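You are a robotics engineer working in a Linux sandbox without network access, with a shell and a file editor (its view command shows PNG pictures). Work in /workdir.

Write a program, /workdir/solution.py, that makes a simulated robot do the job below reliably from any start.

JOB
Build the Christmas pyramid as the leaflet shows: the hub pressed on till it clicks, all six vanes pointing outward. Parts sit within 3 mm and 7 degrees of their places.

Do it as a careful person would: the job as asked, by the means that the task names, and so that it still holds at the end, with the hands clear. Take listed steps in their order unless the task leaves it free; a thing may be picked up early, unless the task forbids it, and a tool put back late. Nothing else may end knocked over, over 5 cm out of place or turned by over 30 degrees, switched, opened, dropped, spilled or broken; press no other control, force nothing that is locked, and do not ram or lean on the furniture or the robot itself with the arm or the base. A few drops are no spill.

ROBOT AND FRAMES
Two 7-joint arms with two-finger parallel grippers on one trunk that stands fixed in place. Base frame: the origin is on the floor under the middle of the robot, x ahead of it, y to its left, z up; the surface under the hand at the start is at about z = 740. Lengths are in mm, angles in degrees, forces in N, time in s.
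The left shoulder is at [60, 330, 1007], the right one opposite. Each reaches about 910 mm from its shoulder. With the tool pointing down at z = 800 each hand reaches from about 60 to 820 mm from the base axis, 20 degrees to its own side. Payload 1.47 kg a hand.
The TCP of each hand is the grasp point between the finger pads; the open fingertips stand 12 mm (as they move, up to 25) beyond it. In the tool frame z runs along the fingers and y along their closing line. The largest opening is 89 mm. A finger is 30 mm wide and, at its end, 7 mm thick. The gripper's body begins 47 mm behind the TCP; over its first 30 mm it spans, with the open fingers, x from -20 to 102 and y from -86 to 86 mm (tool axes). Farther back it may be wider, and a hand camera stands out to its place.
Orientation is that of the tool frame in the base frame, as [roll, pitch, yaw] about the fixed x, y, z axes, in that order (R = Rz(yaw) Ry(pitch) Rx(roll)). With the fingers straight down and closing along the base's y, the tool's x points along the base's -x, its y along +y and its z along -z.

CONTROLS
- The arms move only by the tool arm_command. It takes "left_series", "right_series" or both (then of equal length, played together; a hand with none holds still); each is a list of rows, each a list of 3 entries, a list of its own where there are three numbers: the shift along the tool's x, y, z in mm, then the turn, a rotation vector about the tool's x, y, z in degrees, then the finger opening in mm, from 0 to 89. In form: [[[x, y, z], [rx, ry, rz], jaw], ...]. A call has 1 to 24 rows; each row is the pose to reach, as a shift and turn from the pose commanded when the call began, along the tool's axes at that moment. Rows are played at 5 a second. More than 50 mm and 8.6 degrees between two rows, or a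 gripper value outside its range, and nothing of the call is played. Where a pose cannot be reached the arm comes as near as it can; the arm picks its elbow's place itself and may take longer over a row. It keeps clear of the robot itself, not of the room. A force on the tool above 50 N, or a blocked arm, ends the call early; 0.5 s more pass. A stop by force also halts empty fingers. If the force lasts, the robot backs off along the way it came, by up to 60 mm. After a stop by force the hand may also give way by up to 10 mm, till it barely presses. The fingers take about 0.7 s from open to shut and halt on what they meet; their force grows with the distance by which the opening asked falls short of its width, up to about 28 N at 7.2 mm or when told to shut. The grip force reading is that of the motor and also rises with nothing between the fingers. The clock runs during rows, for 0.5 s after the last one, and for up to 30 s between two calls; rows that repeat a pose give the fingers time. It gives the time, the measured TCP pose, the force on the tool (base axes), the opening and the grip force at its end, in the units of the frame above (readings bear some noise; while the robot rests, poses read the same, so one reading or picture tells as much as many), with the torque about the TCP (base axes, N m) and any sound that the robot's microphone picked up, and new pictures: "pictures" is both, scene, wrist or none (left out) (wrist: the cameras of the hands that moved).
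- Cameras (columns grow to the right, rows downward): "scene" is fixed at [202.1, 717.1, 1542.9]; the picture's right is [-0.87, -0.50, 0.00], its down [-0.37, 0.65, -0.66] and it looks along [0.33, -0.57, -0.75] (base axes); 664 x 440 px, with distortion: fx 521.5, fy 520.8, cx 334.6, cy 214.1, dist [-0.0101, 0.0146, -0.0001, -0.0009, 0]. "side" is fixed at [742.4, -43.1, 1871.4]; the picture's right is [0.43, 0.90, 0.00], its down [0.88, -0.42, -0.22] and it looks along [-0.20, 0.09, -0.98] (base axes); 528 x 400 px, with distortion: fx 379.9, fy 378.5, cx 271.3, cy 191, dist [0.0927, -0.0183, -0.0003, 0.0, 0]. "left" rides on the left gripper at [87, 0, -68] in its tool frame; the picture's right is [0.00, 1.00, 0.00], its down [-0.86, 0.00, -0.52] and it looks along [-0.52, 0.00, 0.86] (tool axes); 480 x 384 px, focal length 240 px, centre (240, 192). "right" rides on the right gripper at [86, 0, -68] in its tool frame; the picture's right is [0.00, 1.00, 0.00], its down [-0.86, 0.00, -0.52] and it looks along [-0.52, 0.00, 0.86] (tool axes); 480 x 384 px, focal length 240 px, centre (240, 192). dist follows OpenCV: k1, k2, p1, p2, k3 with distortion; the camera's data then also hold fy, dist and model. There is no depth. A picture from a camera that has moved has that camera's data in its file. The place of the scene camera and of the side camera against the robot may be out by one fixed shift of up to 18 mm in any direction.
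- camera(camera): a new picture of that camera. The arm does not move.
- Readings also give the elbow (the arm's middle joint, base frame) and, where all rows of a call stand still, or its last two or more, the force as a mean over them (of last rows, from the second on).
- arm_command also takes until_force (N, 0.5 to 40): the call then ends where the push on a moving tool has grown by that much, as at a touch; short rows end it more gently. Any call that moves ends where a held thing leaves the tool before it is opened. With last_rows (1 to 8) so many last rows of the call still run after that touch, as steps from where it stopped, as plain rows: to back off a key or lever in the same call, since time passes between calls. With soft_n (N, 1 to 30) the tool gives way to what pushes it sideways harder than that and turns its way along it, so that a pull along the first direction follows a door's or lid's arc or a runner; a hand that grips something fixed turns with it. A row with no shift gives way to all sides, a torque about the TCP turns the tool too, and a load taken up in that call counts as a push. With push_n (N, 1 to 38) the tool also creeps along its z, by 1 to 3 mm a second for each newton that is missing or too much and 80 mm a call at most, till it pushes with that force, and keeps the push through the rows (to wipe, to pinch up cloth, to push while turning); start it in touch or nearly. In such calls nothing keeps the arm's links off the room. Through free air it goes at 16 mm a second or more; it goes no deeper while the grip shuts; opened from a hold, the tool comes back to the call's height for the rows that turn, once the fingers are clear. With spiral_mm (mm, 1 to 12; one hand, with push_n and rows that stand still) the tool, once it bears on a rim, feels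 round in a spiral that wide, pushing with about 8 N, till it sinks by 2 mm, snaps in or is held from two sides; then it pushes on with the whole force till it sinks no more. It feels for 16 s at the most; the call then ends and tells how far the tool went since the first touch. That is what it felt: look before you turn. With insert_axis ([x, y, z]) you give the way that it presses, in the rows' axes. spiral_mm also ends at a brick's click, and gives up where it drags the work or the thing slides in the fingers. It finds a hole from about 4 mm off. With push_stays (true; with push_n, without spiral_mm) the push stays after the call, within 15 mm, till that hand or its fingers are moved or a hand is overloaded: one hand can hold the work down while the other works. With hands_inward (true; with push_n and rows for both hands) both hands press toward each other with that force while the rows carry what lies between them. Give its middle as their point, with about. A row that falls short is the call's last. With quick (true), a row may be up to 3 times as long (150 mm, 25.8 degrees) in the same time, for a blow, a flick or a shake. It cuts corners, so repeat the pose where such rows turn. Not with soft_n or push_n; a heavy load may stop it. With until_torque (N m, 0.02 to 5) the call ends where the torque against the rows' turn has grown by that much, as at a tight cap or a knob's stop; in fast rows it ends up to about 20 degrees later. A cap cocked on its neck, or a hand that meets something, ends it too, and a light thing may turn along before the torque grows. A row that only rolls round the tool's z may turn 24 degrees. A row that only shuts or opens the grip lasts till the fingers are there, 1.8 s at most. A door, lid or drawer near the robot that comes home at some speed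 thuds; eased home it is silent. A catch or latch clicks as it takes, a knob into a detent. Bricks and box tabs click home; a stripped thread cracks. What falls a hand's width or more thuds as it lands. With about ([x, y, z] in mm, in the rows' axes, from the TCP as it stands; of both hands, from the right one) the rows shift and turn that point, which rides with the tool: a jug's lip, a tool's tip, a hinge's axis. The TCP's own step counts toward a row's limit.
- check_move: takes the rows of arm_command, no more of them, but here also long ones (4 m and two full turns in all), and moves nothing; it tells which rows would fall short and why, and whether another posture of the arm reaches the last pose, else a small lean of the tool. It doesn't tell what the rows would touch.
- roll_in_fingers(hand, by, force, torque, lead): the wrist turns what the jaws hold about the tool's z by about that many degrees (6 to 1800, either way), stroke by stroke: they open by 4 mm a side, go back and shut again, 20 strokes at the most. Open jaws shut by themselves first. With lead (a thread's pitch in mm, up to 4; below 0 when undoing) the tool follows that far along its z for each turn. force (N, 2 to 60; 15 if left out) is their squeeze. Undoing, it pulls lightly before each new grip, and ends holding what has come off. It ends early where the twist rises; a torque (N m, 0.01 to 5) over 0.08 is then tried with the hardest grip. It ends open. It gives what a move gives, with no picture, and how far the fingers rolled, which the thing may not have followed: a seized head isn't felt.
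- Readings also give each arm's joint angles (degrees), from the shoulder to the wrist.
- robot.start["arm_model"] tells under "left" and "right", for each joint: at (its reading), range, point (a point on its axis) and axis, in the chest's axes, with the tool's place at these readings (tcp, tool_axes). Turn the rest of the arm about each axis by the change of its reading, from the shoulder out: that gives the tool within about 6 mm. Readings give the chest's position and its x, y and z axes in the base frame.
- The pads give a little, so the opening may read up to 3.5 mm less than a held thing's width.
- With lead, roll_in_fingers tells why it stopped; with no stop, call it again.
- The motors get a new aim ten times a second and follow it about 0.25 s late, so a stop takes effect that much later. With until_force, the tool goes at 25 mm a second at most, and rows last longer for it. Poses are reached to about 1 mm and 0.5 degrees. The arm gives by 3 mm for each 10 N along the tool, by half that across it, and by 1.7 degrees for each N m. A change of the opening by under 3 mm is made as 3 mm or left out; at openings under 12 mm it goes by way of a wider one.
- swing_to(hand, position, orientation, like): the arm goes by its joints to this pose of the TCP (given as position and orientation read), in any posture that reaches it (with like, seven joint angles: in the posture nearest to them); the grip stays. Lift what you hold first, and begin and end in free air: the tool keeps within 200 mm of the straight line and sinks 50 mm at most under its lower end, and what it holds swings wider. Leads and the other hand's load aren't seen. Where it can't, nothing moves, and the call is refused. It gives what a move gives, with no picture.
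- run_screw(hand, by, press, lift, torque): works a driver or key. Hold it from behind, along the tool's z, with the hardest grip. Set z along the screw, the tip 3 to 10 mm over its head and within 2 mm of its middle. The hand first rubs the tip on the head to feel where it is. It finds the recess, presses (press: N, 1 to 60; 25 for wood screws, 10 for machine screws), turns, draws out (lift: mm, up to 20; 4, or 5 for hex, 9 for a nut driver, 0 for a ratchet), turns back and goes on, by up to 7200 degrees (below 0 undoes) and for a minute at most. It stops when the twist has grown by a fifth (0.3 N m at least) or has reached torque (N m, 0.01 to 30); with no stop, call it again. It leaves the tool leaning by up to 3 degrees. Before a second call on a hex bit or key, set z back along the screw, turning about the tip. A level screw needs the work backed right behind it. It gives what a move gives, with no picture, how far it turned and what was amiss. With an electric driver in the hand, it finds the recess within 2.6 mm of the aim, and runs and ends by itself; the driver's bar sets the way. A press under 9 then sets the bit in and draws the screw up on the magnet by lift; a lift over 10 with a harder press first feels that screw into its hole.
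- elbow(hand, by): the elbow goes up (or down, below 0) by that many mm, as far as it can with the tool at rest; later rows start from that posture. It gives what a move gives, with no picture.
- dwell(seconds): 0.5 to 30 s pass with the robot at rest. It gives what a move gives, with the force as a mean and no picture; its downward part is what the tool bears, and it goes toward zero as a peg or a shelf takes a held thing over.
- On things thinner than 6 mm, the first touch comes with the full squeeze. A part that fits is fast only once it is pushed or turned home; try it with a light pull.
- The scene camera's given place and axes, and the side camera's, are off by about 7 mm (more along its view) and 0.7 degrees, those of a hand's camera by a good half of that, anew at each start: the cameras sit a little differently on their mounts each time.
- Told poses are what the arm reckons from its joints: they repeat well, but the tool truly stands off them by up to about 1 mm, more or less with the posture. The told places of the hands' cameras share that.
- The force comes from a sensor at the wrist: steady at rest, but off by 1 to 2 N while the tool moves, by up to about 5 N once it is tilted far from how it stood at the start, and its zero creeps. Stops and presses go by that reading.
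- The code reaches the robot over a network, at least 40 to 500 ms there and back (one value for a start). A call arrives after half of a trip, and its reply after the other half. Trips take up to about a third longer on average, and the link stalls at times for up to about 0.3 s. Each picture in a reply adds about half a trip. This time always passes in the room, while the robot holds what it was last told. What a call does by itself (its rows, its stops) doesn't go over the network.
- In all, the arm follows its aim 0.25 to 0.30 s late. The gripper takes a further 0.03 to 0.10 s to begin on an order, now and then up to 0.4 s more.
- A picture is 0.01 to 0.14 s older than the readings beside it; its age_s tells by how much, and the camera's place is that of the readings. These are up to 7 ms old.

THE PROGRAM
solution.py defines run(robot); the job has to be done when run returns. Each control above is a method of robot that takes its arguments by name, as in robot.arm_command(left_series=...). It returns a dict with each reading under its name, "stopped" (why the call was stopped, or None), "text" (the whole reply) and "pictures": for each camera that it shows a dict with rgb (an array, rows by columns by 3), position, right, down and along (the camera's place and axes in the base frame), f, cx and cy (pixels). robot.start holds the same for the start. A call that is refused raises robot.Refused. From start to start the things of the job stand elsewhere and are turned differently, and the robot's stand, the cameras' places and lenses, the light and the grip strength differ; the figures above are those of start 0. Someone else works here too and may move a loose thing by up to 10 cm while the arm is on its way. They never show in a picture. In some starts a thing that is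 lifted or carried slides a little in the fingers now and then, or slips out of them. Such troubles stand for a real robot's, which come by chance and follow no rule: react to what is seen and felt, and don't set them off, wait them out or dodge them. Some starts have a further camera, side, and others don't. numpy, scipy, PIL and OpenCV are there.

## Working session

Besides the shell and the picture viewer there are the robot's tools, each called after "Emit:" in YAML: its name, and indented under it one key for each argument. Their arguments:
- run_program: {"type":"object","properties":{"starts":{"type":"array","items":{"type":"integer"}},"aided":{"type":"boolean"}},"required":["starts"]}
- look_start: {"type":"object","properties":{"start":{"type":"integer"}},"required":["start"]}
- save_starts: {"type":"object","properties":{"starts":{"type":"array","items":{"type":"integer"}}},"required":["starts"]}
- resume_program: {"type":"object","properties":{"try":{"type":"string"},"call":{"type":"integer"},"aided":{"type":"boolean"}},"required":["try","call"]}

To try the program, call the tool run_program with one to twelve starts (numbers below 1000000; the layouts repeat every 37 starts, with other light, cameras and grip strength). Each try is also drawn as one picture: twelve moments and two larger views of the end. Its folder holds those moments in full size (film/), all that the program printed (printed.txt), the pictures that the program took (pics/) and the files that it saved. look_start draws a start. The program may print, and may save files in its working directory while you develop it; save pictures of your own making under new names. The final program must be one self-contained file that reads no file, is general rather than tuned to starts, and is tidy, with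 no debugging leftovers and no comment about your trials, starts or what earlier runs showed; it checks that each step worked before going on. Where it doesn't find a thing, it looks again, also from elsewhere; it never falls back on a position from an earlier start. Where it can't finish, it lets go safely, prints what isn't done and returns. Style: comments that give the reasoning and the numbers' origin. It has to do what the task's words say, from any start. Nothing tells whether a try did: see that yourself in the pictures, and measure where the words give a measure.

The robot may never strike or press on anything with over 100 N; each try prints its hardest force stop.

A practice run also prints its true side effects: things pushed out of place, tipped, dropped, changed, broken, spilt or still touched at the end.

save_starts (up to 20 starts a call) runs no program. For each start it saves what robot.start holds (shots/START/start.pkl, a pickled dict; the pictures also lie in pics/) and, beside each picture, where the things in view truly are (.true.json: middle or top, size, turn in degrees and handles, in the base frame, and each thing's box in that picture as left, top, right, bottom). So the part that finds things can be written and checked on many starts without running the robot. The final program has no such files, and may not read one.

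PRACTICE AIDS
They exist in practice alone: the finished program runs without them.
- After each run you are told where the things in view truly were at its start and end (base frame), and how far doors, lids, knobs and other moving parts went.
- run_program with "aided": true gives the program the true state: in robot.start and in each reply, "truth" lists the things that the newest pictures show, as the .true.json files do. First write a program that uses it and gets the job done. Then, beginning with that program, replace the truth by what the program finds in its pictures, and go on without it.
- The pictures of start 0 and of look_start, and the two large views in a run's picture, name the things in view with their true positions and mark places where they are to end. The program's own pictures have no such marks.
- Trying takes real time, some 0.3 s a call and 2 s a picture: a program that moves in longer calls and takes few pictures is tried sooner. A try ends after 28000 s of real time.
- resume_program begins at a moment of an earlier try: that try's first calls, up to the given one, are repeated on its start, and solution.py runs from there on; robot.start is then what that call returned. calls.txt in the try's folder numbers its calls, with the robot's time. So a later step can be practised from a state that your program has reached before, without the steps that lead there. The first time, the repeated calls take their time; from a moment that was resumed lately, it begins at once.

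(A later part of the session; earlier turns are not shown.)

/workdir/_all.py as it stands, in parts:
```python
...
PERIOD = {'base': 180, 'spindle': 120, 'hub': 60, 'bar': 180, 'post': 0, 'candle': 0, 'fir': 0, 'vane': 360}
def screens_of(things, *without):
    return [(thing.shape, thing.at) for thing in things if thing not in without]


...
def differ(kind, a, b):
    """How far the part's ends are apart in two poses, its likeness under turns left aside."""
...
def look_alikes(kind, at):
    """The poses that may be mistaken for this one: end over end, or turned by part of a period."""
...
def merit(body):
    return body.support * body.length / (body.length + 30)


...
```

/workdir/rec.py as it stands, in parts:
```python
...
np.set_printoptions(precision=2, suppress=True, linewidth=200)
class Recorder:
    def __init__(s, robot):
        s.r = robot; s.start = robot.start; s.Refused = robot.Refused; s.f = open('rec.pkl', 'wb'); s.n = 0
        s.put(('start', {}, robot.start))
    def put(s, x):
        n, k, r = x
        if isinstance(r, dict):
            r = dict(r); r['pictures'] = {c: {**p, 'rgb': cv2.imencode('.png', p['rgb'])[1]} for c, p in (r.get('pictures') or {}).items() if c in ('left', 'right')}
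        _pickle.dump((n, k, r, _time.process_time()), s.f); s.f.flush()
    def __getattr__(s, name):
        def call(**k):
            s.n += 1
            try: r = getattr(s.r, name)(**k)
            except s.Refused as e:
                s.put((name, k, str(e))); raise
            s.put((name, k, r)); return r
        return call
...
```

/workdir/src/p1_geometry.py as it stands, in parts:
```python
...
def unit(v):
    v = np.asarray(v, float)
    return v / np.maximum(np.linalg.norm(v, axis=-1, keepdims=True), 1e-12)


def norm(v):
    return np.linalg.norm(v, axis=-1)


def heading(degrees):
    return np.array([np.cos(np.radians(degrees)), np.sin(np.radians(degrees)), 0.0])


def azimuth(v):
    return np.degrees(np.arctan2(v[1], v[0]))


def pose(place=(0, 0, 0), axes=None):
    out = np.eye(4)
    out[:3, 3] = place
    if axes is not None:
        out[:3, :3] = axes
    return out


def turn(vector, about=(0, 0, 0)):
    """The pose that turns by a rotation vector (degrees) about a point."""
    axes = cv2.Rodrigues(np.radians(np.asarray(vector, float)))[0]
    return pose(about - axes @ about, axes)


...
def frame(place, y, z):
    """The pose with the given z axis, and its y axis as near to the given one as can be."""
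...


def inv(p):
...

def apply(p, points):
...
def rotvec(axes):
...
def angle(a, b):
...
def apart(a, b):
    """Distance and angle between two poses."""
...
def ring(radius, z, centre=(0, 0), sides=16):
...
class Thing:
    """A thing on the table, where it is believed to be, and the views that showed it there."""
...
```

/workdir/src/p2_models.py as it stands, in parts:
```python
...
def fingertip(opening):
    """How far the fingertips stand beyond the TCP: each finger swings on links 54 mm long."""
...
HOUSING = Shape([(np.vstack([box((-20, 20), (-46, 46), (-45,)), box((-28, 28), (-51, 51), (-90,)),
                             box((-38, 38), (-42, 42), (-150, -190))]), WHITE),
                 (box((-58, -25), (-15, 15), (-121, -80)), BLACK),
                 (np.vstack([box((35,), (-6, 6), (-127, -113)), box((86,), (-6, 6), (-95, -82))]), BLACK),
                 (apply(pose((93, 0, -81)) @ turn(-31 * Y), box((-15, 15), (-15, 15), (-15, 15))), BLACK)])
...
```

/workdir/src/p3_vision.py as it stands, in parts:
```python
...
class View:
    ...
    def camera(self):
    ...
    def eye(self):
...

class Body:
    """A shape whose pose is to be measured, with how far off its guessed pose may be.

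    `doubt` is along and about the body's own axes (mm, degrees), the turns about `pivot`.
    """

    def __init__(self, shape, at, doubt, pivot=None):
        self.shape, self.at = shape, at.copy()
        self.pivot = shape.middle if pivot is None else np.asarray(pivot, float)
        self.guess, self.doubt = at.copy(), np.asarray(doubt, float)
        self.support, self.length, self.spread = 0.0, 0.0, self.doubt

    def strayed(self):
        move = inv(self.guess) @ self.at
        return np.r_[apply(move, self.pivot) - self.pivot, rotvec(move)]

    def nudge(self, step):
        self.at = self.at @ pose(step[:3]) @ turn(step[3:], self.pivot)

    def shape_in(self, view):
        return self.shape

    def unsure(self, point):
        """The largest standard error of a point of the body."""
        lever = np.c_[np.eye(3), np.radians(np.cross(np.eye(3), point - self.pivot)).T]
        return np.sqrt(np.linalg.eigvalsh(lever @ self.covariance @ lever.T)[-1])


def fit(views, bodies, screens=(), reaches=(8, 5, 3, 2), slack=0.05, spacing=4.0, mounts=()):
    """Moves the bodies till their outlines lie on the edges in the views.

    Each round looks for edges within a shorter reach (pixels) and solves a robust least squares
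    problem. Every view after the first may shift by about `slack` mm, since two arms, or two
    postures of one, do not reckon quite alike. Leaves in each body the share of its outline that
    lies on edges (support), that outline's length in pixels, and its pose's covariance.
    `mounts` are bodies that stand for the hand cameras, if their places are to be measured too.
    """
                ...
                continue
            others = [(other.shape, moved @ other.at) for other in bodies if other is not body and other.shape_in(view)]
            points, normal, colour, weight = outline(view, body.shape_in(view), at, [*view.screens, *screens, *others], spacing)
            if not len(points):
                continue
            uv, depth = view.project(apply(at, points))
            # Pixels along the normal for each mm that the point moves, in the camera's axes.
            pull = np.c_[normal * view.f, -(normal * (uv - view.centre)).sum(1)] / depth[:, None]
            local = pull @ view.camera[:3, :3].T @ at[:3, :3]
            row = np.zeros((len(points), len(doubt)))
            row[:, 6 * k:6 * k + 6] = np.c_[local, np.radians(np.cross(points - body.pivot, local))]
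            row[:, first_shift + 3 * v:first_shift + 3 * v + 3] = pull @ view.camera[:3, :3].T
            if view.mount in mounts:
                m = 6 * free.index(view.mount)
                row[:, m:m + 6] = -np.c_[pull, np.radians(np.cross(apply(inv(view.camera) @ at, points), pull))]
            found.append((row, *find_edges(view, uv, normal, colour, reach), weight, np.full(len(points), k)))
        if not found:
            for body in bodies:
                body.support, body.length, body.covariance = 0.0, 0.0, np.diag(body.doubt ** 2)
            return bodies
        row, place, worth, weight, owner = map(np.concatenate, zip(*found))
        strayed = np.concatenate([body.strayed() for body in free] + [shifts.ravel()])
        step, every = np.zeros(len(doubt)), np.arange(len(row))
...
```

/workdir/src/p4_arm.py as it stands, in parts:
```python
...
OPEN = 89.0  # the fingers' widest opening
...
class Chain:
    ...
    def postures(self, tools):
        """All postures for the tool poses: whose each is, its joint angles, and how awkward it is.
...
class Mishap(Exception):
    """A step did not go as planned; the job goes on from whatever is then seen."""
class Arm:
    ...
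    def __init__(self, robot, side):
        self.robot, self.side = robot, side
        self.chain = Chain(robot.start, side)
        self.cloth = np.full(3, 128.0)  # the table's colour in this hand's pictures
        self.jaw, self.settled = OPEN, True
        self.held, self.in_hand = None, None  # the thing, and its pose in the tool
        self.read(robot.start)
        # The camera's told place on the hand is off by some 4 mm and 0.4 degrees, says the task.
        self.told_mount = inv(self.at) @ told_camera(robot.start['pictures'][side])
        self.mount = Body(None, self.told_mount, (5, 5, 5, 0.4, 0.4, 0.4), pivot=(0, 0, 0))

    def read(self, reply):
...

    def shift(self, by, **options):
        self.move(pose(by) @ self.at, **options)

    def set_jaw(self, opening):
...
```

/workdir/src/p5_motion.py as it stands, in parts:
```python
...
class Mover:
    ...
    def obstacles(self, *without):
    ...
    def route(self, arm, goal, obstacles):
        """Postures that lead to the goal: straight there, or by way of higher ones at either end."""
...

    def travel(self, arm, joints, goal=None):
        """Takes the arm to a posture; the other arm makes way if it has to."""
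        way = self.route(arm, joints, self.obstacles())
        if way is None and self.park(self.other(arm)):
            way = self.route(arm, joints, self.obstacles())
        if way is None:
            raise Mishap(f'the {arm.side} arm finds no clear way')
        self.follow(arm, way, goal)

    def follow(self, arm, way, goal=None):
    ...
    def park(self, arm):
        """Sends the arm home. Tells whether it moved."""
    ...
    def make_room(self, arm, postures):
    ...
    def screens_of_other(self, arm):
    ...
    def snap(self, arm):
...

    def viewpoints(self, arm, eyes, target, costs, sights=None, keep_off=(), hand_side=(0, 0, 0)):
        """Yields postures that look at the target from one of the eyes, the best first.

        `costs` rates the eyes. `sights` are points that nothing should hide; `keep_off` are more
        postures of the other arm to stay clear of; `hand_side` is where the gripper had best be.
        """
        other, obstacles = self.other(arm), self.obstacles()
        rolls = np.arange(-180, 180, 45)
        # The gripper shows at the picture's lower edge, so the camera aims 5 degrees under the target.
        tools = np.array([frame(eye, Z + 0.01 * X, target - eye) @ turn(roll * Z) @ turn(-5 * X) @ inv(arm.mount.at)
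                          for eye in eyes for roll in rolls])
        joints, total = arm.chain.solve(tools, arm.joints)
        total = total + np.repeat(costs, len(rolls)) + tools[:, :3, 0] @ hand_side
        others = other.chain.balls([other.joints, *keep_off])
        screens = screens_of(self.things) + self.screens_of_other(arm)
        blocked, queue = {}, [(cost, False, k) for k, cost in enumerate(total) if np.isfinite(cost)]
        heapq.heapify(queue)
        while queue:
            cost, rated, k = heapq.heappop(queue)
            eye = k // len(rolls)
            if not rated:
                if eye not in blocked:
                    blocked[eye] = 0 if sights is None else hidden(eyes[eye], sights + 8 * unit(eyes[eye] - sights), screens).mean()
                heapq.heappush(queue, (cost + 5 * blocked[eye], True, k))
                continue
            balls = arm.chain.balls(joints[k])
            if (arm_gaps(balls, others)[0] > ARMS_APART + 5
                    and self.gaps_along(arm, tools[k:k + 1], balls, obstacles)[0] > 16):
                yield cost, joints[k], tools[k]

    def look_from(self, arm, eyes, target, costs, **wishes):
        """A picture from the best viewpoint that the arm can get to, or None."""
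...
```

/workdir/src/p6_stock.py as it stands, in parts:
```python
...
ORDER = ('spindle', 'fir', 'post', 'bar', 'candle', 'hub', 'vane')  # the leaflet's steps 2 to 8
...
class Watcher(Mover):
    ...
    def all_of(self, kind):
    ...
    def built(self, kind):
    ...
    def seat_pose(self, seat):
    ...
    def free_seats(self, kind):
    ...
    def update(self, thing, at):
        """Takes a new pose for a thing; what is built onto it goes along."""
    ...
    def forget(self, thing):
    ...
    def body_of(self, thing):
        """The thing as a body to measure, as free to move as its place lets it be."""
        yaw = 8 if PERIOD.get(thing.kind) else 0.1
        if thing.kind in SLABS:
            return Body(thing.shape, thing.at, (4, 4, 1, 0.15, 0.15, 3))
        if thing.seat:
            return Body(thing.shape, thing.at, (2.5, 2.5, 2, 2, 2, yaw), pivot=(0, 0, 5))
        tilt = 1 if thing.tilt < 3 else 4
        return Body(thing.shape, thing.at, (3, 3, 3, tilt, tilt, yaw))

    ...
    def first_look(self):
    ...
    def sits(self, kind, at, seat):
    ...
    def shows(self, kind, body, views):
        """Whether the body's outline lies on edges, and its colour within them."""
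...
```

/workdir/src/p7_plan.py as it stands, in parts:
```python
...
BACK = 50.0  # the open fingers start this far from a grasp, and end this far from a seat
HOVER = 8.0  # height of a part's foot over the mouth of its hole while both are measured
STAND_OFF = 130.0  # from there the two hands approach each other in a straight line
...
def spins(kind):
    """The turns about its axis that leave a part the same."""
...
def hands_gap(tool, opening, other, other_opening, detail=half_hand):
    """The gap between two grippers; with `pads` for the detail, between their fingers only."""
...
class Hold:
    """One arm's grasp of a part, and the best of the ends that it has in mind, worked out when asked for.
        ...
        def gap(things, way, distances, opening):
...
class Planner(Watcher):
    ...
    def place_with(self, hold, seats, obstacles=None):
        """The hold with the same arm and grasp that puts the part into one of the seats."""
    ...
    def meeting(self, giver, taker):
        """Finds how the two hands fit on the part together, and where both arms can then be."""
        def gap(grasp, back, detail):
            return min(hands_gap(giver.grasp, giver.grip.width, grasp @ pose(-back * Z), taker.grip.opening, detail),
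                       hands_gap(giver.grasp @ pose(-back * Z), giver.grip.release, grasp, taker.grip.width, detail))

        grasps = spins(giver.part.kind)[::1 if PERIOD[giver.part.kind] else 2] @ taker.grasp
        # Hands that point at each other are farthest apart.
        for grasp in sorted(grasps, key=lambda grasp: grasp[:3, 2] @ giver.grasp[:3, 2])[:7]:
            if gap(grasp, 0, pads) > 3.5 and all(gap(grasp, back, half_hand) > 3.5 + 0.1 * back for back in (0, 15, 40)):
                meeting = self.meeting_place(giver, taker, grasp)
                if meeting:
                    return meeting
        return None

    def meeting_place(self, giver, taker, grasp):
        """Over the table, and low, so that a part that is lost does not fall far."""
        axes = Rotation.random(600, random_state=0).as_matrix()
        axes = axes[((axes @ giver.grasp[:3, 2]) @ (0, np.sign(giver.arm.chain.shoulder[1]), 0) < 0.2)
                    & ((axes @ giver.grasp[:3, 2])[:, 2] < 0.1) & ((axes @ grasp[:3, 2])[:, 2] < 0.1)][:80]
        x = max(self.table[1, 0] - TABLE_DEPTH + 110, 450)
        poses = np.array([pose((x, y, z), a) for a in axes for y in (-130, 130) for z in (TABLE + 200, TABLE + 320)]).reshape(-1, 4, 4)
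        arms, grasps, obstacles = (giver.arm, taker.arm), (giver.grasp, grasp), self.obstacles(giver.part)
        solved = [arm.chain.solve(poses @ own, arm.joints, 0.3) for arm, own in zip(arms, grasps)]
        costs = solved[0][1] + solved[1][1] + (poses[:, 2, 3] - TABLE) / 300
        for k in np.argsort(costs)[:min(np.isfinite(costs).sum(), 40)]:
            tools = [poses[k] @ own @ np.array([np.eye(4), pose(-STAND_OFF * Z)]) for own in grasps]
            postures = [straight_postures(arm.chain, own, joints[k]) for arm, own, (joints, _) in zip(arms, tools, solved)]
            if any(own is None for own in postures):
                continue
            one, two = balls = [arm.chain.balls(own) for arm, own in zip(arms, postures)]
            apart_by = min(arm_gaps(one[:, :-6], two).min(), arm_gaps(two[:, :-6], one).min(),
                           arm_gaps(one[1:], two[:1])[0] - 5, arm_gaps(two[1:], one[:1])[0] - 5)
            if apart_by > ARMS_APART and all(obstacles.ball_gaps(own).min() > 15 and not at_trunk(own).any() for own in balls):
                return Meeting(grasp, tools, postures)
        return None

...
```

```bash
cd /workdir; export OMP_NUM_THREADS=1 OPENBLAS_NUM_THREADS=1
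cp -r src /tmp/src_snapshot
(nohup python t5.py all 2 3 4 5 6 7 8 10 11 12 13 > /tmp/pa.txt 2>&1 &); (nohup python t5.py all 14 15 16 17 18 19 20 21 22 23 25 > /tmp/pb.txt 2>&1 &); sleep 3
python - <<'E'
s=open('src/p3_vision.py').read()
a=s.index("class Body:");b=s.index("def fit(")
s=s[:a]+'''class Body:
    """A shape whose pose is to be measured, with how far off its guessed pose may be.

    `doubt` is along and about the axes of `joint` (mm, degrees), a pose in the body's own frame.
    """

    def __init__(self, shape, at, doubt, joint=None):
        self.shape, self.at = shape, at.copy()
        self.joint = pose(shape.middle) if joint is None else joint
        self.guess, self.doubt = at.copy(), np.asarray(doubt, float)
        self.support, self.length = 0.0, 0.0

    def strayed(self):
        move = inv(self.guess @ self.joint) @ self.at @ self.joint
        return np.r_[move[:3, 3], rotvec(move)]

    def nudge(self, step):
        self.at = self.at @ self.joint @ pose(step[:3]) @ turn(step[3:]) @ inv(self.joint)

    def rates(self, points, directions):
        """How far points move along directions (both in the body's frame) for each unit of a nudge."""
        directions = directions @ self.joint[:3, :3]
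        return np.c_[directions, np.radians(np.cross(apply(inv(self.joint), points), directions))]

    def shape_in(self, view):
        return self.shape

    def unsure(self, point):
        """The largest standard error of a point of the body."""
        lever = self.rates(np.tile(point, (3, 1)), np.eye(3))
        return np.sqrt(np.linalg.eigvalsh(lever @ self.covariance @ lever.T)[-1])


'''+s[b:]
s=s.replace("""            local = pull @ view.camera[:3, :3].T @ at[:3, :3]
""","")
s=s.replace("np.c_[local, np.radians(np.cross(points - body.pivot, local))]","body.rates(points, pull @ view.camera[:3, :3].T @ at[:3, :3])")
s=s.replace("-np.c_[pull, np.radians(np.cross(apply(inv(view.camera) @ at, points), pull))]","-view.mount.rates(apply(inv(view.camera) @ at, points), pull)")
open('src/p3_vision.py','w').write(s)
s=open('src/p4_arm.py').read()
s=s.replace("pivot=(0, 0, 0))","pose())")
s=s.replace('''    def shift(self, by''','''    def go_exactly(self, goal, **options):
        """Moves to a pose, and once more by what the readings say is left."""
        for _ in range(3):
            self.move(goal, **options)
            distance, degrees = apart(self.at, goal)
            if self.stopped or (distance < 0.25 and degrees < 0.25):
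                break

    def shift(self, by''')
open('src/p4_arm.py','w').write(s)
s=open('src/p6_stock.py').read()
s=s.replace("pivot=(0, 0, 5))","pose(5 * Z))")
open('src/p6_stock.py','w').write(s)
s=open('src/p5_motion.py').read()
s=s.replace("keep_off=(), hand_side=(0, 0, 0)):","keep_off=(), screens=(), hand_side=(0, 0, 0)):")
s=s.replace("""        `costs` rates the eyes. `sights` are points that nothing should hide; `keep_off` are more
        postures of the other arm to stay clear of; `hand_side` is where the gripper had best be.""","""        `costs` rates the eyes. `sights` are points that neither the things nor the `screens` should
        hide; `keep_off` are more postures of the other arm to stay clear of; `hand_side` is where
        the gripper had best be.""")
s=s.replace("screens = screens_of(self.things) + self.screens_of_other(arm)","screens = [*screens, *screens_of(self.things), *self.screens_of_other(arm)]")
open('src/p5_motion.py','w').write(s)
E
cat > src/p8_skills.py <<'E'

# ---------------------------------------------------------------------------------------------
# Picking up, handing over, putting in
# ---------------------------------------------------------------------------------------------

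TOUCH = 4.0  # a push of this much is a touch; the sensor errs by up to 2 N while the tool moves
COARSE, FINE = (14, 9, 5, 3, 2), (5, 3, 2, 2)  # how far from the model's outline edges are sought, in pixels


def eyes_round(target, distances, elevations, step=20):
    return np.array([target + distance * (np.cos(up) * heading(a) + np.sin(up) * Z)
                     for distance in distances for up in np.radians(elevations) for a in range(0, 360, step)])


def off_square(eyes, target, other_eye):
    """Rates eyes by how nearly they look at the target from the same side as another, or from across."""
    return 2.5 * (unit(eyes - target) @ unit(other_eye - target)) ** 2


def turned_like(kind, seat, at):
    """The seat's pose, turned about its axis as near to the part's pose as the part's likeness allows."""
    local = inv(seat) @ at
    yaw = np.degrees(np.arctan2(local[1, 0] - local[0, 1], local[0, 0] + local[1, 1]))
    period = PERIOD[kind]
    return seat @ turn((period * round(yaw / period) if period else yaw) * Z)


class Handler(Planner):
    """The moves that handle a part, each with the looks that go with it."""

    def confirm(self, part, views):
        """Measures a loose part in new views. Its older views count too, as long as they agree."""
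        screens = screens_of(self.things, part)
        fresh = fit(views, [self.body_of(part)], screens, COARSE, slack=0.3, spacing=3)[0]
        log('  confirm', part.kind, 'merit %.2f' % merit(fresh), 'moved %.1f' % differ(part.kind, fresh.at, part.at))
        if not self.shows(part.kind, fresh, views):
            return False
        agree = differ(part.kind, fresh.at, part.at) < 7
        part.views = views + part.views[:4] * int(agree)
        bodies = []
        for at in [fresh.at] + look_alikes(part.kind, fresh.at) * (not part.close):
            body = self.body_of(Thing(part.kind, at))
            bodies.append(fit(part.views, [body], screens, FINE, slack=0.6, spacing=3)[0])
        # A look-alike has to be clearly better than the pose that earlier views have chosen.
        body = max(bodies, key=lambda body: merit(body) + 0.03 * (body is bodies[0]))
        log('   ', np.round([merit(b) for b in bodies], 2), 'unsure %.2f' % body.unsure(part.shape.middle), np.round(apply(body.at, part.shape.middle), 1), 'tilt %.1f' % angle(body.at[:3, 2], Z))
        part.at = body.at
        return True

    def lose(self, part, why):
        self.forget(part)
        self.last_seen = part.middle
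        raise Mishap(f'a {part.kind} {why}')

    def get_ready(self, hold):
        """Brings the open hand before the part and measures it. Tells whether the plan still fits."""
        arm, part, end = hold.arm, hold.part, hold.end
        part.at = end.at
        if arm.jaw != hold.grip.opening:
            arm.set_jaw(hold.grip.opening)
        self.make_room(arm, end.postures)
        views = []
        if not part.close:
            eyes = eyes_round(part.middle, (130 + part.shape.radius,), (45, 65, 85))
            costs = 0.7 * off_square(eyes, part.middle, (end.ready @ arm.mount.at)[:3, 3])
            views.append(self.look_from(arm, eyes, part.middle, costs, sights=apply(part.at, part.shape.centres),
                                        hand_side=-0.7 * end.tool[:3, 0]))
            if views[0] and not self.confirm(part, views[:]):
                self.lose(part, 'is not where it was')
            if differ(part.kind, part.at, end.at) > 6:
                part.close = True
                return False
        self.travel(arm, end.postures[1], end.ready)
        if not self.confirm(part, [self.snap(arm)]):
            self.lose(part, 'is not where it was')
        part.close = True
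        return differ(part.kind, part.at, end.at) < 6

    def reach_in(self, arm, tool, way_out):
        """Brings the open fingers round a part, slowly for the last 5 mm. Tells whether they got there."""
        start = arm.at
        arm.move(pose(max((start - tool)[:3, 3] @ way_out - 5, 20) * way_out) @ tool)
        arm.move(pose(5 * way_out) @ tool, step=5, until_force=TOUCH + 2)
        if not arm.stopped:
            arm.move(tool, step=1.5, until_force=TOUCH)
        short = apart(arm.at, tool)[0]
        log('  reach_in short %.1f' % short, arm.stopped, np.round(arm.force, 1))
        if short > 2.5:
            arm.move(start)
        elif arm.stopped:
            arm.shift(0.6 * way_out)
        return short <= 2.5

    def pinch(self, arm, part, grip):
        """Shuts the fingers. Tells whether they halt at the part's width, less what the pads give."""
        arm.set_jaw(0)
        log('  pinch width %.1f of %.1f' % (arm.width, grip.width), np.round(arm.force, 1))
        return -3.5 < arm.width - grip.width < 2 and arm.width > 0.3 * grip.width

    def take(self, arm, part, grip):
        """Notes the part as held. The fingers have drawn it into their middle plane."""
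        in_hand = inv(arm.at) @ part.at
        centre = apply(in_hand, grip.patch.mean(0))
        in_hand = pose(-centre[1] * Y) @ in_hand
        arm.held, arm.in_hand, arm.grip = part, in_hand, grip
        part.at, part.views, part.close, part.seat = arm.at @ in_hand, [], False, None

    def pick_up(self, hold):
        arm, part, end = hold.arm, hold.part, hold.end
        if not self.reach_in(arm, part.at @ hold.grasp, end.way_out):
            part.close = False
            raise Mishap(f'the fingers met something on their way to a {part.kind}')
        if not self.pinch(arm, part, hold.grip):
            arm.set_jaw(hold.grip.opening)
            arm.shift(BACK * end.way_out)
            part.close, part.views = False, []
            raise Mishap(f'the fingers missed a {part.kind}')
        self.take(arm, part, hold.grip)
        arm.shift(20 * Z, step=4)
        arm.shift((end.rise - 20) * Z)
        self.check_held(arm)

    def held_body(self, arm, doubt=1.0):
        """A held part can slide and turn in the plane of the pads, but hardly out of it."""
        joint = inv(arm.in_hand) @ pose((fingertip(arm.width) - 10) * Z)
        return Body(arm.held.shape, arm.held.at, doubt * np.array((2.5, 0.7, 2.5, 1.5, 5, 1.5)), joint)

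    def check_held(self, arm, views=()):
        """Measures the part in the fingers; if it isn't where it was, it is sought slid and turned."""
        part, views = arm.held, [self.snap(arm), *views]
        screens = screens_of(self.things, part)
        body = fit(views, [self.held_body(arm)], screens, COARSE, slack=1.0)[0]
        if merit(body) < 0.6 and arm.width > 0.3 * arm.grip.width:
            bodies = [body]
            for step in itertools.product((-6, 0, 6), (0,), (0, 7), (0,), (-30, -14, 0, 14, 30), (0,)):
                other = self.held_body(arm, 1.5)
                other.nudge(np.array(step))
                other.guess = other.at
                bodies += fit(views, [other], screens, (12, 7, 3, 2), slack=1.0, spacing=7)
            body = max(bodies, key=merit)
        log('  held merit %.2f' % merit(body), np.round(body.strayed(), 1), 'width %.1f' % arm.width)
        if merit(body) < 0.35 or arm.width < 0.3 * arm.grip.width:
            self.lost_hold(arm)
        self.hold_at(arm, body.at)

    def hold_at(self, arm, at):
        arm.held.at, arm.in_hand = at, inv(arm.at) @ at

    def lost_hold(self, arm):
        part = arm.held
        if arm.width < 0.3 * arm.grip.width:
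            arm.held = None
            self.lose(part, 'has slipped out of the fingers')
        raise Mishap(f'a {part.kind} sits badly in the fingers')

    def present_hold(self, arm):
        return Hold(arm, arm.held, arm.grip, None, inv(arm.in_hand), 0.0, [], None)

    def hand_over(self, giver, place, meeting):
        """The taker measures the part in the giver's fingers and grips it; only then does the giver let go."""
        taker, part = place.arm, giver.held
        self.make_room(giver, meeting.postures[0])
        self.travel(giver, meeting.postures[0][0], meeting.tools[0][0])
        if taker.jaw != place.grip.opening:
            taker.set_jaw(place.grip.opening)
        self.follow(taker, self.way_for(taker, meeting.postures[1][1]), meeting.tools[1][1])
        self.check_held(giver, [self.snap(taker)])
        if not self.hands_fit(giver.at, giver.grip, part.at @ meeting.grasp, place.grip, 1.5):
            return False
        taker.move(part.at @ meeting.grasp @ pose(-40 * Z))
        views = [self.snap(taker), self.snap(giver)]
        body = fit(views, [Body(part.shape, part.at, (3, 3, 3, 1.5, 1.5, 1.5))], screens_of(self.things, part), COARSE, slack=1.2)[0]
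        log('  taker sees %.2f' % merit(body), np.round(body.strayed(), 1))
        tool = body.at @ meeting.grasp
        taken = merit(body) > 0.4 and self.reach_in(taker, tool, -tool[:3, 2]) and self.pinch(taker, part, place.grip)
        leaver, opening = (giver, giver.grip.release) if taken else (taker, place.grip.opening)
        if leaver.jaw != opening:
            leaver.set_jaw(opening)
        if taken:
            giver.held, part.at = None, body.at
            self.take(taker, part, place.grip)
        leaver.move(leaver.at @ pose(-30 * Z), step=6, rest=0)
        leaver.move(leaver.at @ pose((30 - STAND_OFF) * Z))
        self.check_held(taker if taken else giver)
        return taken

    def supports(self, seat):
        """What a part meets on its way into the seat."""
        kinds = {'bar': ('base', 'post', 'spindle'), 'hub': ('spindle', 'bar')}.get(seat.kind, (seat.host,))
        return [thing for kind in kinds for thing in self.built(kind)]

    def post_watch(self, arm, end):
        """Sends the free hand to where it sees the hole from the side, and returns its picture."""
        helper, seat = self.other(arm), end.seat
        mouth = end.at[:3, 3] + seat.depth * Z
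        hover = pose((seat.depth + HOVER) * Z) @ end.tool
        eyes = eyes_round(mouth, (125, 170, 240), (20, 35, 50))
        costs = off_square(eyes, mouth, (hover @ arm.mount.at)[:3, 3]) + norm(eyes - mouth) / 70 + 0.8 * (unit(eyes - mouth)[:, 2] < 0.4)
        sights = mouth + np.array([(0, 0, HOVER + 3), (0, 0, HOVER + 12), *(ring(5, 1, sides=4))])
        if helper.jaw != OPEN:
            helper.set_jaw(OPEN)
        return self.look_from(helper, eyes, mouth + 10 * Z, costs, sights=sights, keep_off=end.postures,
                              screens=[*arm.screens(hover), (HOUSING, hover)])

    def measure(self, views, things, reaches, arm=None):
        """Measures built things together, and with them the part that an arm holds. Returns the bodies."""
        bodies = [self.body_of(thing) for thing in things] + ([self.held_body(arm)] if arm else [])
        fit(views, bodies, screens_of(self.things, *things, arm and arm.held), reaches, slack=1.2, spacing=3)
        for thing, body in zip(things, bodies):
            if merit(body) > 0.35:
                self.update(thing, body.at)
        if arm and merit(bodies[-1]) > 0.35:
            self.hold_at(arm, bodies[-1].at)
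        return bodies

    def target(self, seat, at, height):
        """The part's pose at a height over its seat. The bar goes by the rod first, and then by the pegs."""
        goal = turned_like(seat.kind, self.seat_pose(seat), at)
        if seat.kind == 'bar':
            pegs = np.array([apply(post.at, 150 * Z) for post in self.built('post')])
            middle = apply(self.built('spindle')[0].at, 186 * Z) if height > 25 else pegs.mean(0)
            goal = turned_like('bar', pose((*middle[:2], goal[2, 3])) @ turn(azimuth(pegs[0] - pegs[1]) * Z), at)
        return goal @ pose(height * Z)

    def line_up(self, arm, seat, height, watching, reaches):
        """Looks with both hands and brings the part over its hole. Returns by how much it was off."""
        part = arm.held
        views = [self.snap(arm)] + [self.snap(self.other(arm))] * watching if watching else [self.snap(arm)]
        bodies = self.measure(views, self.supports(seat), reaches, arm)
        if merit(bodies[-1]) < 0.45:
            self.check_held(arm, views[1:])
        goal = self.target(seat, part.at, height)
        off = apply(inv(goal), part.at[:3, 3])
        log('  line_up', np.round([merit(b) for b in bodies], 2), 'off', np.round(off, 2), np.round(rotvec(inv(goal) @ part.at), 1),
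            'unsure %.2f %.2f' % (bodies[-1].unsure(0 * Z), bodies[0].unsure(seat.on_host[:3, 3])), 'slip', np.round(bodies[-1].strayed(), 1))
        arm.go_exactly(goal @ inv(arm.in_hand), step=6)
        return norm(off[:2])

    def lower(self, arm, seat, height, force=TOUCH):
        """Lowers the part by feel to a height over its seat; returns the height that it got to."""
        goal = self.target(seat, arm.held.at, height)
        down = apply(inv(goal), arm.held.at[:3, 3])[2]
        arm.shift(-down * goal[:3, 2], step=1.5, until_force=force)
        got = apply(inv(goal), arm.held.at[:3, 3])[2] + height
        log('  lower to %.1f got %.1f' % (height, got), arm.stopped, np.round(arm.force, 1), arm.text[arm.text.find('sound'):][:60] if 'sound' in arm.text else '')
        return got

    def insert(self, arm, seat, watching):
        """Brings the held part from over its hole into its seat."""
        for mouth, floor in ((seat.depth, 18), (14, -1.5)) if seat.kind == 'bar' else ((seat.depth, -1.5),):
            for attempt in range(6):
                for _ in range(3):
                    if self.line_up(arm, seat, mouth + 3, watching, FINE) < 0.6:
                        break
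                got = self.lower(arm, seat, floor)
                if got < max(floor, 0) + 2.5 or (seat.kind == 'hub' and got < mouth - 4):
                    break
                arm.shift((mouth + 3 - got) * Z, step=3)
            else:
                raise Mishap(f'a {seat.kind} does not go in')
        if seat.kind == 'hub':
            self.lower(arm, seat, -12, 36)

    def put_in(self, hold):
        arm, part, end, seat = hold.arm, hold.part, hold.end, hold.end.seat
        helper = self.other(arm)
        view = self.post_watch(arm, end)
        if view:
            bodies = self.measure([view], self.supports(seat), COARSE)
            log('  host', np.round([merit(b) for b in bodies], 2), np.round(bodies[0].strayed(), 1))
        stood = helper.at
        self.travel(arm, end.postures[2], end.top)
        if apart(helper.at, stood)[0] > 5 or not view:
            view = self.post_watch(arm, end)
        watching = bool(view)
        arm.move(self.target(seat, part.at, seat.depth + HOVER + 6) @ inv(arm.in_hand), step=10)
        self.line_up(arm, seat, seat.depth + 3, watching, COARSE)
        self.insert(arm, seat, watching)
        arm.set_jaw(hold.grip.release)
        arm.held, part.seat = None, seat
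        arm.shift(BACK * end.way_out, step=8)
        views = [self.snap(arm)] + ([self.snap(helper)] if watching else [])
        body = self.measure(views, [*self.supports(seat), part], FINE)[-1]
        local = inv(turned_like(part.kind, self.seat_pose(seat), part.at)) @ part.at
        log('  seated merit %.2f' % merit(body), np.round(local[:3, 3], 1), np.round(rotvec(local), 1))
        if merit(body) < 0.35 or not self.sits(part.kind, part.at, seat):
            self.lose(part, 'is not in its seat')


class Builder(Handler):
    def add(self, kind):
        seats = sorted(self.free_seats(kind), key=lambda seat: -self.seat_pose(seat)[0, 3])
        for _ in range(4):
            parts = [thing for thing in self.all_of(kind) if not thing.seat]
            plan = parts and self.plan(parts, seats)
            if not plan:
                raise Mishap(f'no way to put a {kind} in')
            log(kind, 't=%.0f call %d cpu %.0f' % (self.robot.t, self.robot.n, _time.process_time()), show(plan), np.round(plan.pick.part.middle), 'tilt %.0f' % plan.pick.part.tilt)
            if self.get_ready(plan.pick):
                break
        self.pick_up(plan.pick)
        arm = plan.pick.arm
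        if plan.meeting:
            if not self.hand_over(arm, plan.place, plan.meeting):
                raise Mishap('handover failed')
            arm = plan.place.arm
        hold = self.place_with(self.present_hold(arm), [plan.place.end.seat])
        if not hold.end:
            raise Mishap('no place')
        self.put_in(hold)

    def build(self):
        self.first_look()
        for kind in ORDER:
            while self.free_seats(kind):
                self.add(kind)


def run(robot):
    try:
        Builder(robot).build()
    except Mishap as mishap:
        print(mishap)
E
python - <<'E'
s=open('/workdir/src/p7_plan.py').read()
a=s.index('''        def gap(grasp, back, detail):''');b=s.index("    def meeting_place")
s=s[:a]+'''        grasps = spins(giver.part.kind)[::1 if PERIOD[giver.part.kind] else 2] @ taker.grasp
        # Hands that point at each other are farthest apart.
        for grasp in sorted(grasps, key=lambda grasp: grasp[:3, 2] @ giver.grasp[:3, 2])[:7]:
            meeting = self.hands_fit(giver.grasp, giver.grip, grasp, taker.grip, 3.5) and self.meeting_place(giver, taker, grasp)
            if meeting:
                return meeting
        return None

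    @staticmethod
    def hands_fit(giver, givers_grip, taker, takers_grip, least):
        """Whether the taker's open fingers can come in, and the giver's then go out, with a gap to spare."""
        return all(hands_gap(giver, givers_grip.width, taker @ pose(-back * Z), takers_grip.opening, detail) > least + 0.1 * back
                   and hands_gap(giver @ pose(-back * Z), givers_grip.release, taker, takers_grip.width, detail) > least + 0.1 * back
                   for detail, back in ((pads, 0), (half_hand, 0), (half_hand, 15), (half_hand, 40)))

'''+s[b:]
open('/workdir/src/p7_plan.py','w').write(s)
s=open('/workdir/src/p5_motion.py').read()
s=s.replace('''    def travel(self, arm, joints, goal=None):
        """Takes the arm to a posture; the other arm makes way if it has to."""
        way = self.route(arm, joints, self.obstacles())
        if way is None and self.park(self.other(arm)):
            way = self.route(arm, joints, self.obstacles())
        if way is None:
            raise Mishap(f'the {arm.side} arm finds no clear way')
        self.follow(arm, way, goal)
''','''    def travel(self, arm, joints, goal=None, others_yield=True):
        """Takes the arm to a posture; the other arm makes way if it has to."""
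        way = self.route(arm, joints, self.obstacles())
        if way is None and others_yield and self.park(self.other(arm)):
            way = self.route(arm, joints, self.obstacles())
        if way is None:
            raise Mishap(f'the {arm.side} arm finds no clear way')
        self.follow(arm, way, goal)
''')
open('/workdir/src/p5_motion.py','w').write(s)
s=open('/workdir/src/p8_skills.py').read()
s=s.replace("self.follow(taker, self.way_for(taker, meeting.postures[1][1]), meeting.tools[1][1])","self.travel(taker, meeting.postures[1][1], meeting.tools[1][1], others_yield=False)")
s=s.replace("views = [self.snap(arm)] + [self.snap(self.other(arm))] * watching if watching else [self.snap(arm)]","views = [self.snap(arm)] + ([self.snap(self.other(arm))] if watching else [])")
open('/workdir/src/p8_skills.py','w').write(s)
s=open('/workdir/rec.py').read()
s=s.replace("s.n = 0\n","s.n = 0; s.t = 0\n",1).replace("            s.put((name, k, r)); return r","            s.t = r.get('t', s.t); s.put((name, k, r)); return r")
s=s.replace("class Recorder:",'''_logf = []
def log(*a):
    if not _logf: _logf.append(open('log.txt', 'w'))
    print(*a, file=_logf[0], flush=True)
def _sh(h): return f"{h.arm.side[0]}w{h.grip.width:.0f}l{h.lean}t{angle(h.end.tool[:3,2],-Z):.0f}({h.weakness:.1f},{h.cost:.1f})"
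def show(p): return f"{p.cost:.1f} "+_sh(p.pick)+('=>' if p.meeting else '-')+_sh(p.place)
class Recorder:''')
open('/workdir/rec.py','w').write(s)
E
./mk.sh; sleep 420; cat /tmp/pa.txt /tmp/pb.txt | python -c "
import sys,re
for l in sys.stdin:
    if l.startswith('=='): print();print(l.strip(),end=' ');continue
    k,_,r=l.partition(' ')
    for x in r.strip().split(' | '):
        if x.startswith('NONE') or not x[0].isdigit() or float(x.split()[0])>5.5: print(k,x[:110],end=' | ')
"
```

```text
== 2 [538.  -8.] vane 5.6 rw2l160t39(1.4,1.0)=>lw6l0t0(0.2,1.6) T87 2s | 
== 3 [645.  12.] vane 6.2 rw2l-150t53(1.3,1.6)=>lw6l0t0(0.2,1.7) T85 1s | 
== 4 [660. -16.] vane 6.0 rw6l30t50(0.2,0.7)=>lw2l-100t96(1.0,2.6) T43 6s | vane 7.1 rw2l150t53(1.5,2.1)=>lw2l40t64(0.9,1.2) T83 2s | 
== 5 [626. -29.] vane 5.9 rw6l20t46(0.2,0.7)=>lw2l70t79(1.1,2.5) T44 20s | 
== 6 [655. -29.] 
== 7 [602. 112.] vane 7.6 rw9l-50t38(1.8,1.0)=>lw2l50t68(1.1,2.3) T87 3s | 
== 8 [622.  40.] vane NONE 0s [799.  72. 750.] t85 y-1.0 | 
== 10 [560.  43.] vane 5.9 lw2l-120t60(1.6,1.1)=>rw6l0t0(0.2,1.6) T87 3s | 
== 11 [530.  46.] vane 6.8 rw2l-180t39(2.3,1.2)=>lw6l0t0(0.2,1.6) T87 2s | 
== 12 [552. 126.] vane NONE 1s [596. -19. 750.] t85 y-1.0 | 
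== 13 [ 565. -133.] vane 6.7 rw9l-100t15(1.3,0.8)=>lw2l40t64(1.1,2.0) T86 2s | 
== 14 [531.  39.] vane 7.1 lw9l90t9(1.4,0.5)=>rw2l-110t101(1.0,2.6) T86 10s | 
== 15 [673.  75.] vane 6.0 rw2l-120t107(1.6,2.9) T86 2s | 
== 16 [648. -58.] vane 5.8 rw9l-60t60(2.6,2.3) T86 1s | vane NONE 2s [810.  40. 750.] t86 y-1.0 [ 636. -216.  750.] t86 y-1.0 [ 765. -515.  752.] t87 y-1.0 | vane NONE 1s [ 636. -216.  750.] t86 y-1.0 [ 765. -515.  752.] t87 y-1.0 | vane NONE 0s [ 765. -515.  752.] t87 y-1.0 | 
== 17 [ 640. -102.] vane 7.2 rw9l110t26(0.7,1.3)=>lw2l90t90(1.1,2.6) T85 2s | 
== 18 [678.  76.] candle NONE 1s [567. 369. 780.] t0 y0.0 | vane NONE 0s [ 784. -121.  751.] t86 y-1.0 | 
== 19 [670.  -7.] vane 6.6 rw2l-150t53(1.4,1.7)=>lw2l40t64(0.9,1.1) T85 1s | 
== 20 [470.  47.] vane 5.8 rw2l130t56(1.8,0.7)=>lw6l0t0(0.2,1.6) T84 6s | 
== 21 [589.  -0.] vane 5.6 rw2l140t47(1.6,0.7)=>lw6l0t0(0.2,1.6) T86 2s | 
== 22 [ 491. -101.] 
== 23 [649. -81.] vane 7.3 rw9l130t45(1.1,1.4)=>lw2l60t73(1.0,2.3) T85 3s | 
== 25 [452. -70.] vane NONE 1s [ 645. -427.  750.] t87 y-1.0 | 
```

Emit:
run_program:
  starts: [0,2,22]

```text
start 0: the program ran to its end; ended at 73 s after 39 calls; force stops 0; side effects: none; picture: runs/009_start0/film.png
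truly, at the start (base frame, mm): pyramid base middle [608.0, 77.0, 760.0], turned -94.0 degrees; platter spindle middle [617.0, 450.0, 833.0], turned -9.0 degrees; little fir middle [476.0, 123.0, 770.0], turned 63.0 degrees; little fir middle [627.0, 206.0, 751.0], turned 178.0 degrees; little fir middle [432.0, 195.0, 770.0], turned -3.0 degrees; turned post middle [527.0, 342.0, 822.0], turned -94.0 degrees; turned post middle [523.0, 282.0, 822.0], turned -94.0 degrees; red bridge bar middle [423.0, 50.0, 748.0], turned -90.0 degrees; red candle middle [422.0, 410.0, 781.0], turned -94.0 degrees; red candle middle [418.0, 350.0, 781.0], turned -94.0 degrees; red candle middle [413.0, 290.0, 781.0], turned -94.0 degrees; red candle middle [477.0, 406.0, 781.0], turned -94.0 degrees; wooden vane middle [426.0, -116.0, 749.0], turned 72.0 degrees; wooden vane middle [368.0, -41.0, 749.0], turned 84.0 degrees; wooden vane middle [635.0, -110.0, 760.0], turned -129.0 degrees; wooden vane middle [585.0, -360.0, 760.0], turned 28.0 degrees
truly, at the end (base frame, mm): pyramid base middle [608.0, 77.0, 760.0], turned -94.0 degrees; platter spindle middle [617.0, 450.0, 833.0], turned -9.0 degrees; little fir middle [476.0, 123.0, 770.0], turned 63.0 degrees; little fir middle [627.0, 206.0, 751.0], turned 178.0 degrees; little fir middle [432.0, 195.0, 770.0], turned -3.0 degrees; turned post middle [527.0, 342.0, 822.0], turned -94.0 degrees; turned post middle [523.0, 282.0, 822.0], turned -94.0 degrees; red bridge bar middle [423.0, 50.0, 748.0], turned -90.0 degrees; red candle middle [422.0, 410.0, 781.0], turned -94.0 degrees; red candle middle [418.0, 350.0, 781.0], turned -94.0 degrees; red candle middle [413.0, 290.0, 781.0], turned -94.0 degrees; red candle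 middle [477.0, 406.0, 781.0], turned -94.0 degrees; wooden vane middle [426.0, -116.0, 749.0], turned 72.0 degrees; wooden vane middle [368.0, -41.0, 749.0], turned 84.0 degrees; wooden vane middle [635.0, -110.0, 760.0], turned -129.0 degrees; wooden vane middle [585.0, -360.0, 760.0], turned 28.0 degrees
the left arm finds no clear way

start 2: the program ran to its end; ended at 160 s after 97 calls; force stops 0; side effects: none; picture: runs/009_start2/film.png
truly, at the start (base frame, mm): pyramid base middle [538.0, -6.0, 760.0], turned 158.0 degrees; platter spindle middle [644.0, 280.0, 833.0], turned 78.0 degrees; little fir middle [357.0, -134.0, 770.0], turned -145.0 degrees; little fir middle [347.0, 374.0, 770.0], turned -14.0 degrees; little fir middle [710.0, 190.0, 770.0], turned -10.0 degrees; turned post middle [483.0, 236.0, 822.0], turned -95.0 degrees; turned post middle [478.0, 176.0, 822.0], turned -95.0 degrees; red bridge bar middle [328.0, 32.0, 748.0], turned -64.0 degrees; red candle middle [379.0, 305.0, 781.0], turned -95.0 degrees; red candle middle [374.0, 245.0, 781.0], turned -95.0 degrees; red candle middle [368.0, 185.0, 781.0], turned -95.0 degrees; red candle middle [434.0, 300.0, 781.0], turned -95.0 degrees; wooden vane middle [453.0, -257.0, 768.0], turned -90.0 degrees; wooden vane middle [676.0, -417.0, 749.0], turned -171.0 degrees; wooden vane middle [583.0, -257.0, 768.0], turned -90.0 degrees; wooden vane middle [347.0, -404.0, 749.0], turned -136.0 degrees
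truly, at the end (base frame, mm): pyramid base middle [538.0, -6.0, 760.0], turned 158.0 degrees; platter spindle middle [539.0, -10.0, 839.0], turned 37.0 degrees; little fir middle [558.0, -34.0, 800.0], turned -162.0 degrees; little fir middle [347.0, 374.0, 770.0], turned -14.0 degrees; little fir middle [710.0, 190.0, 770.0], turned -10.0 degrees; turned post middle [483.0, 236.0, 822.0], turned -95.0 degrees; turned post middle [478.0, 176.0, 822.0], turned -95.0 degrees; red bridge bar middle [328.0, 32.0, 748.0], turned -64.0 degrees; red candle middle [379.0, 305.0, 781.0], turned -95.0 degrees; red candle middle [374.0, 245.0, 781.0], turned -95.0 degrees; red candle middle [368.0, 185.0, 781.0], turned -95.0 degrees; red candle middle [434.0, 300.0, 781.0], turned -95.0 degrees; wooden vane middle [453.0, -257.0, 768.0], turned -90.0 degrees; wooden vane middle [676.0, -417.0, 749.0], turned -171.0 degrees; wooden vane middle [583.0, -257.0, 768.0], turned -90.0 degrees; wooden vane middle [347.0, -404.0, 749.0], turned -136.0 degrees
a fir is not in its seat

start 22: the program ran to its end; ended at 435 s after 238 calls; force stops 0; side effects: none; picture: runs/009_start22/film.png
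truly, at the start (base frame, mm): pyramid base middle [491.0, -101.0, 760.0], turned 140.0 degrees; platter spindle middle [546.0, 166.0, 838.0], turned -92.0 degrees; little fir middle [271.0, 209.0, 770.0], turned 22.0 degrees; little fir middle [224.0, -66.0, 770.0], turned -60.0 degrees; little fir middle [394.0, 351.0, 770.0], turned 9.0 degrees; turned post middle [459.0, 169.0, 822.0], turned -92.0 degrees; turned post middle [457.0, 109.0, 822.0], turned -92.0 degrees; red bridge bar middle [311.0, -47.0, 748.0], turned -100.0 degrees; red candle middle [351.0, 232.0, 781.0], turned -92.0 degrees; red candle middle [349.0, 172.0, 781.0], turned -92.0 degrees; red candle middle [347.0, 112.0, 781.0], turned -92.0 degrees; red candle middle [406.0, 230.0, 781.0], turned -92.0 degrees; wooden vane middle [703.0, -366.0, 749.0], turned -29.0 degrees; wooden vane middle [266.0, -384.0, 749.0], turned -51.0 degrees; wooden vane middle [533.0, -307.0, 768.0], turned -90.0 degrees; wooden vane middle [403.0, -437.0, 768.0], turned -90.0 degrees
truly, at the end (base frame, mm): pyramid base middle [491.0, -101.0, 760.0], turned 140.0 degrees; platter spindle middle [491.0, -101.0, 839.0], turned 19.0 degrees; little fir middle [501.0, -132.0, 801.0], turned -12.0 degrees; little fir middle [512.0, -76.0, 801.0], turned 37.0 degrees; little fir middle [458.0, -95.0, 801.0], turned 167.0 degrees; turned post middle [459.0, 169.0, 822.0], turned -92.0 degrees; turned post middle [548.0, -148.0, 824.0], turned -113.0 degrees; red bridge bar middle [311.0, -47.0, 748.0], turned -100.0 degrees; red candle middle [351.0, 232.0, 781.0], turned -92.0 degrees; red candle middle [349.0, 172.0, 781.0], turned -92.0 degrees; red candle middle [347.0, 112.0, 781.0], turned -92.0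 degrees; red candle middle [406.0, 230.0, 781.0], turned -92.0 degrees; wooden vane middle [703.0, -366.0, 749.0], turned -29.0 degrees; wooden vane middle [266.0, -384.0, 749.0], turned -51.0 degrees; wooden vane middle [533.0, -307.0, 768.0], turned -90.0 degrees; wooden vane middle [403.0, -437.0, 768.0], turned -90.0 degrees
a post is not where it was
```

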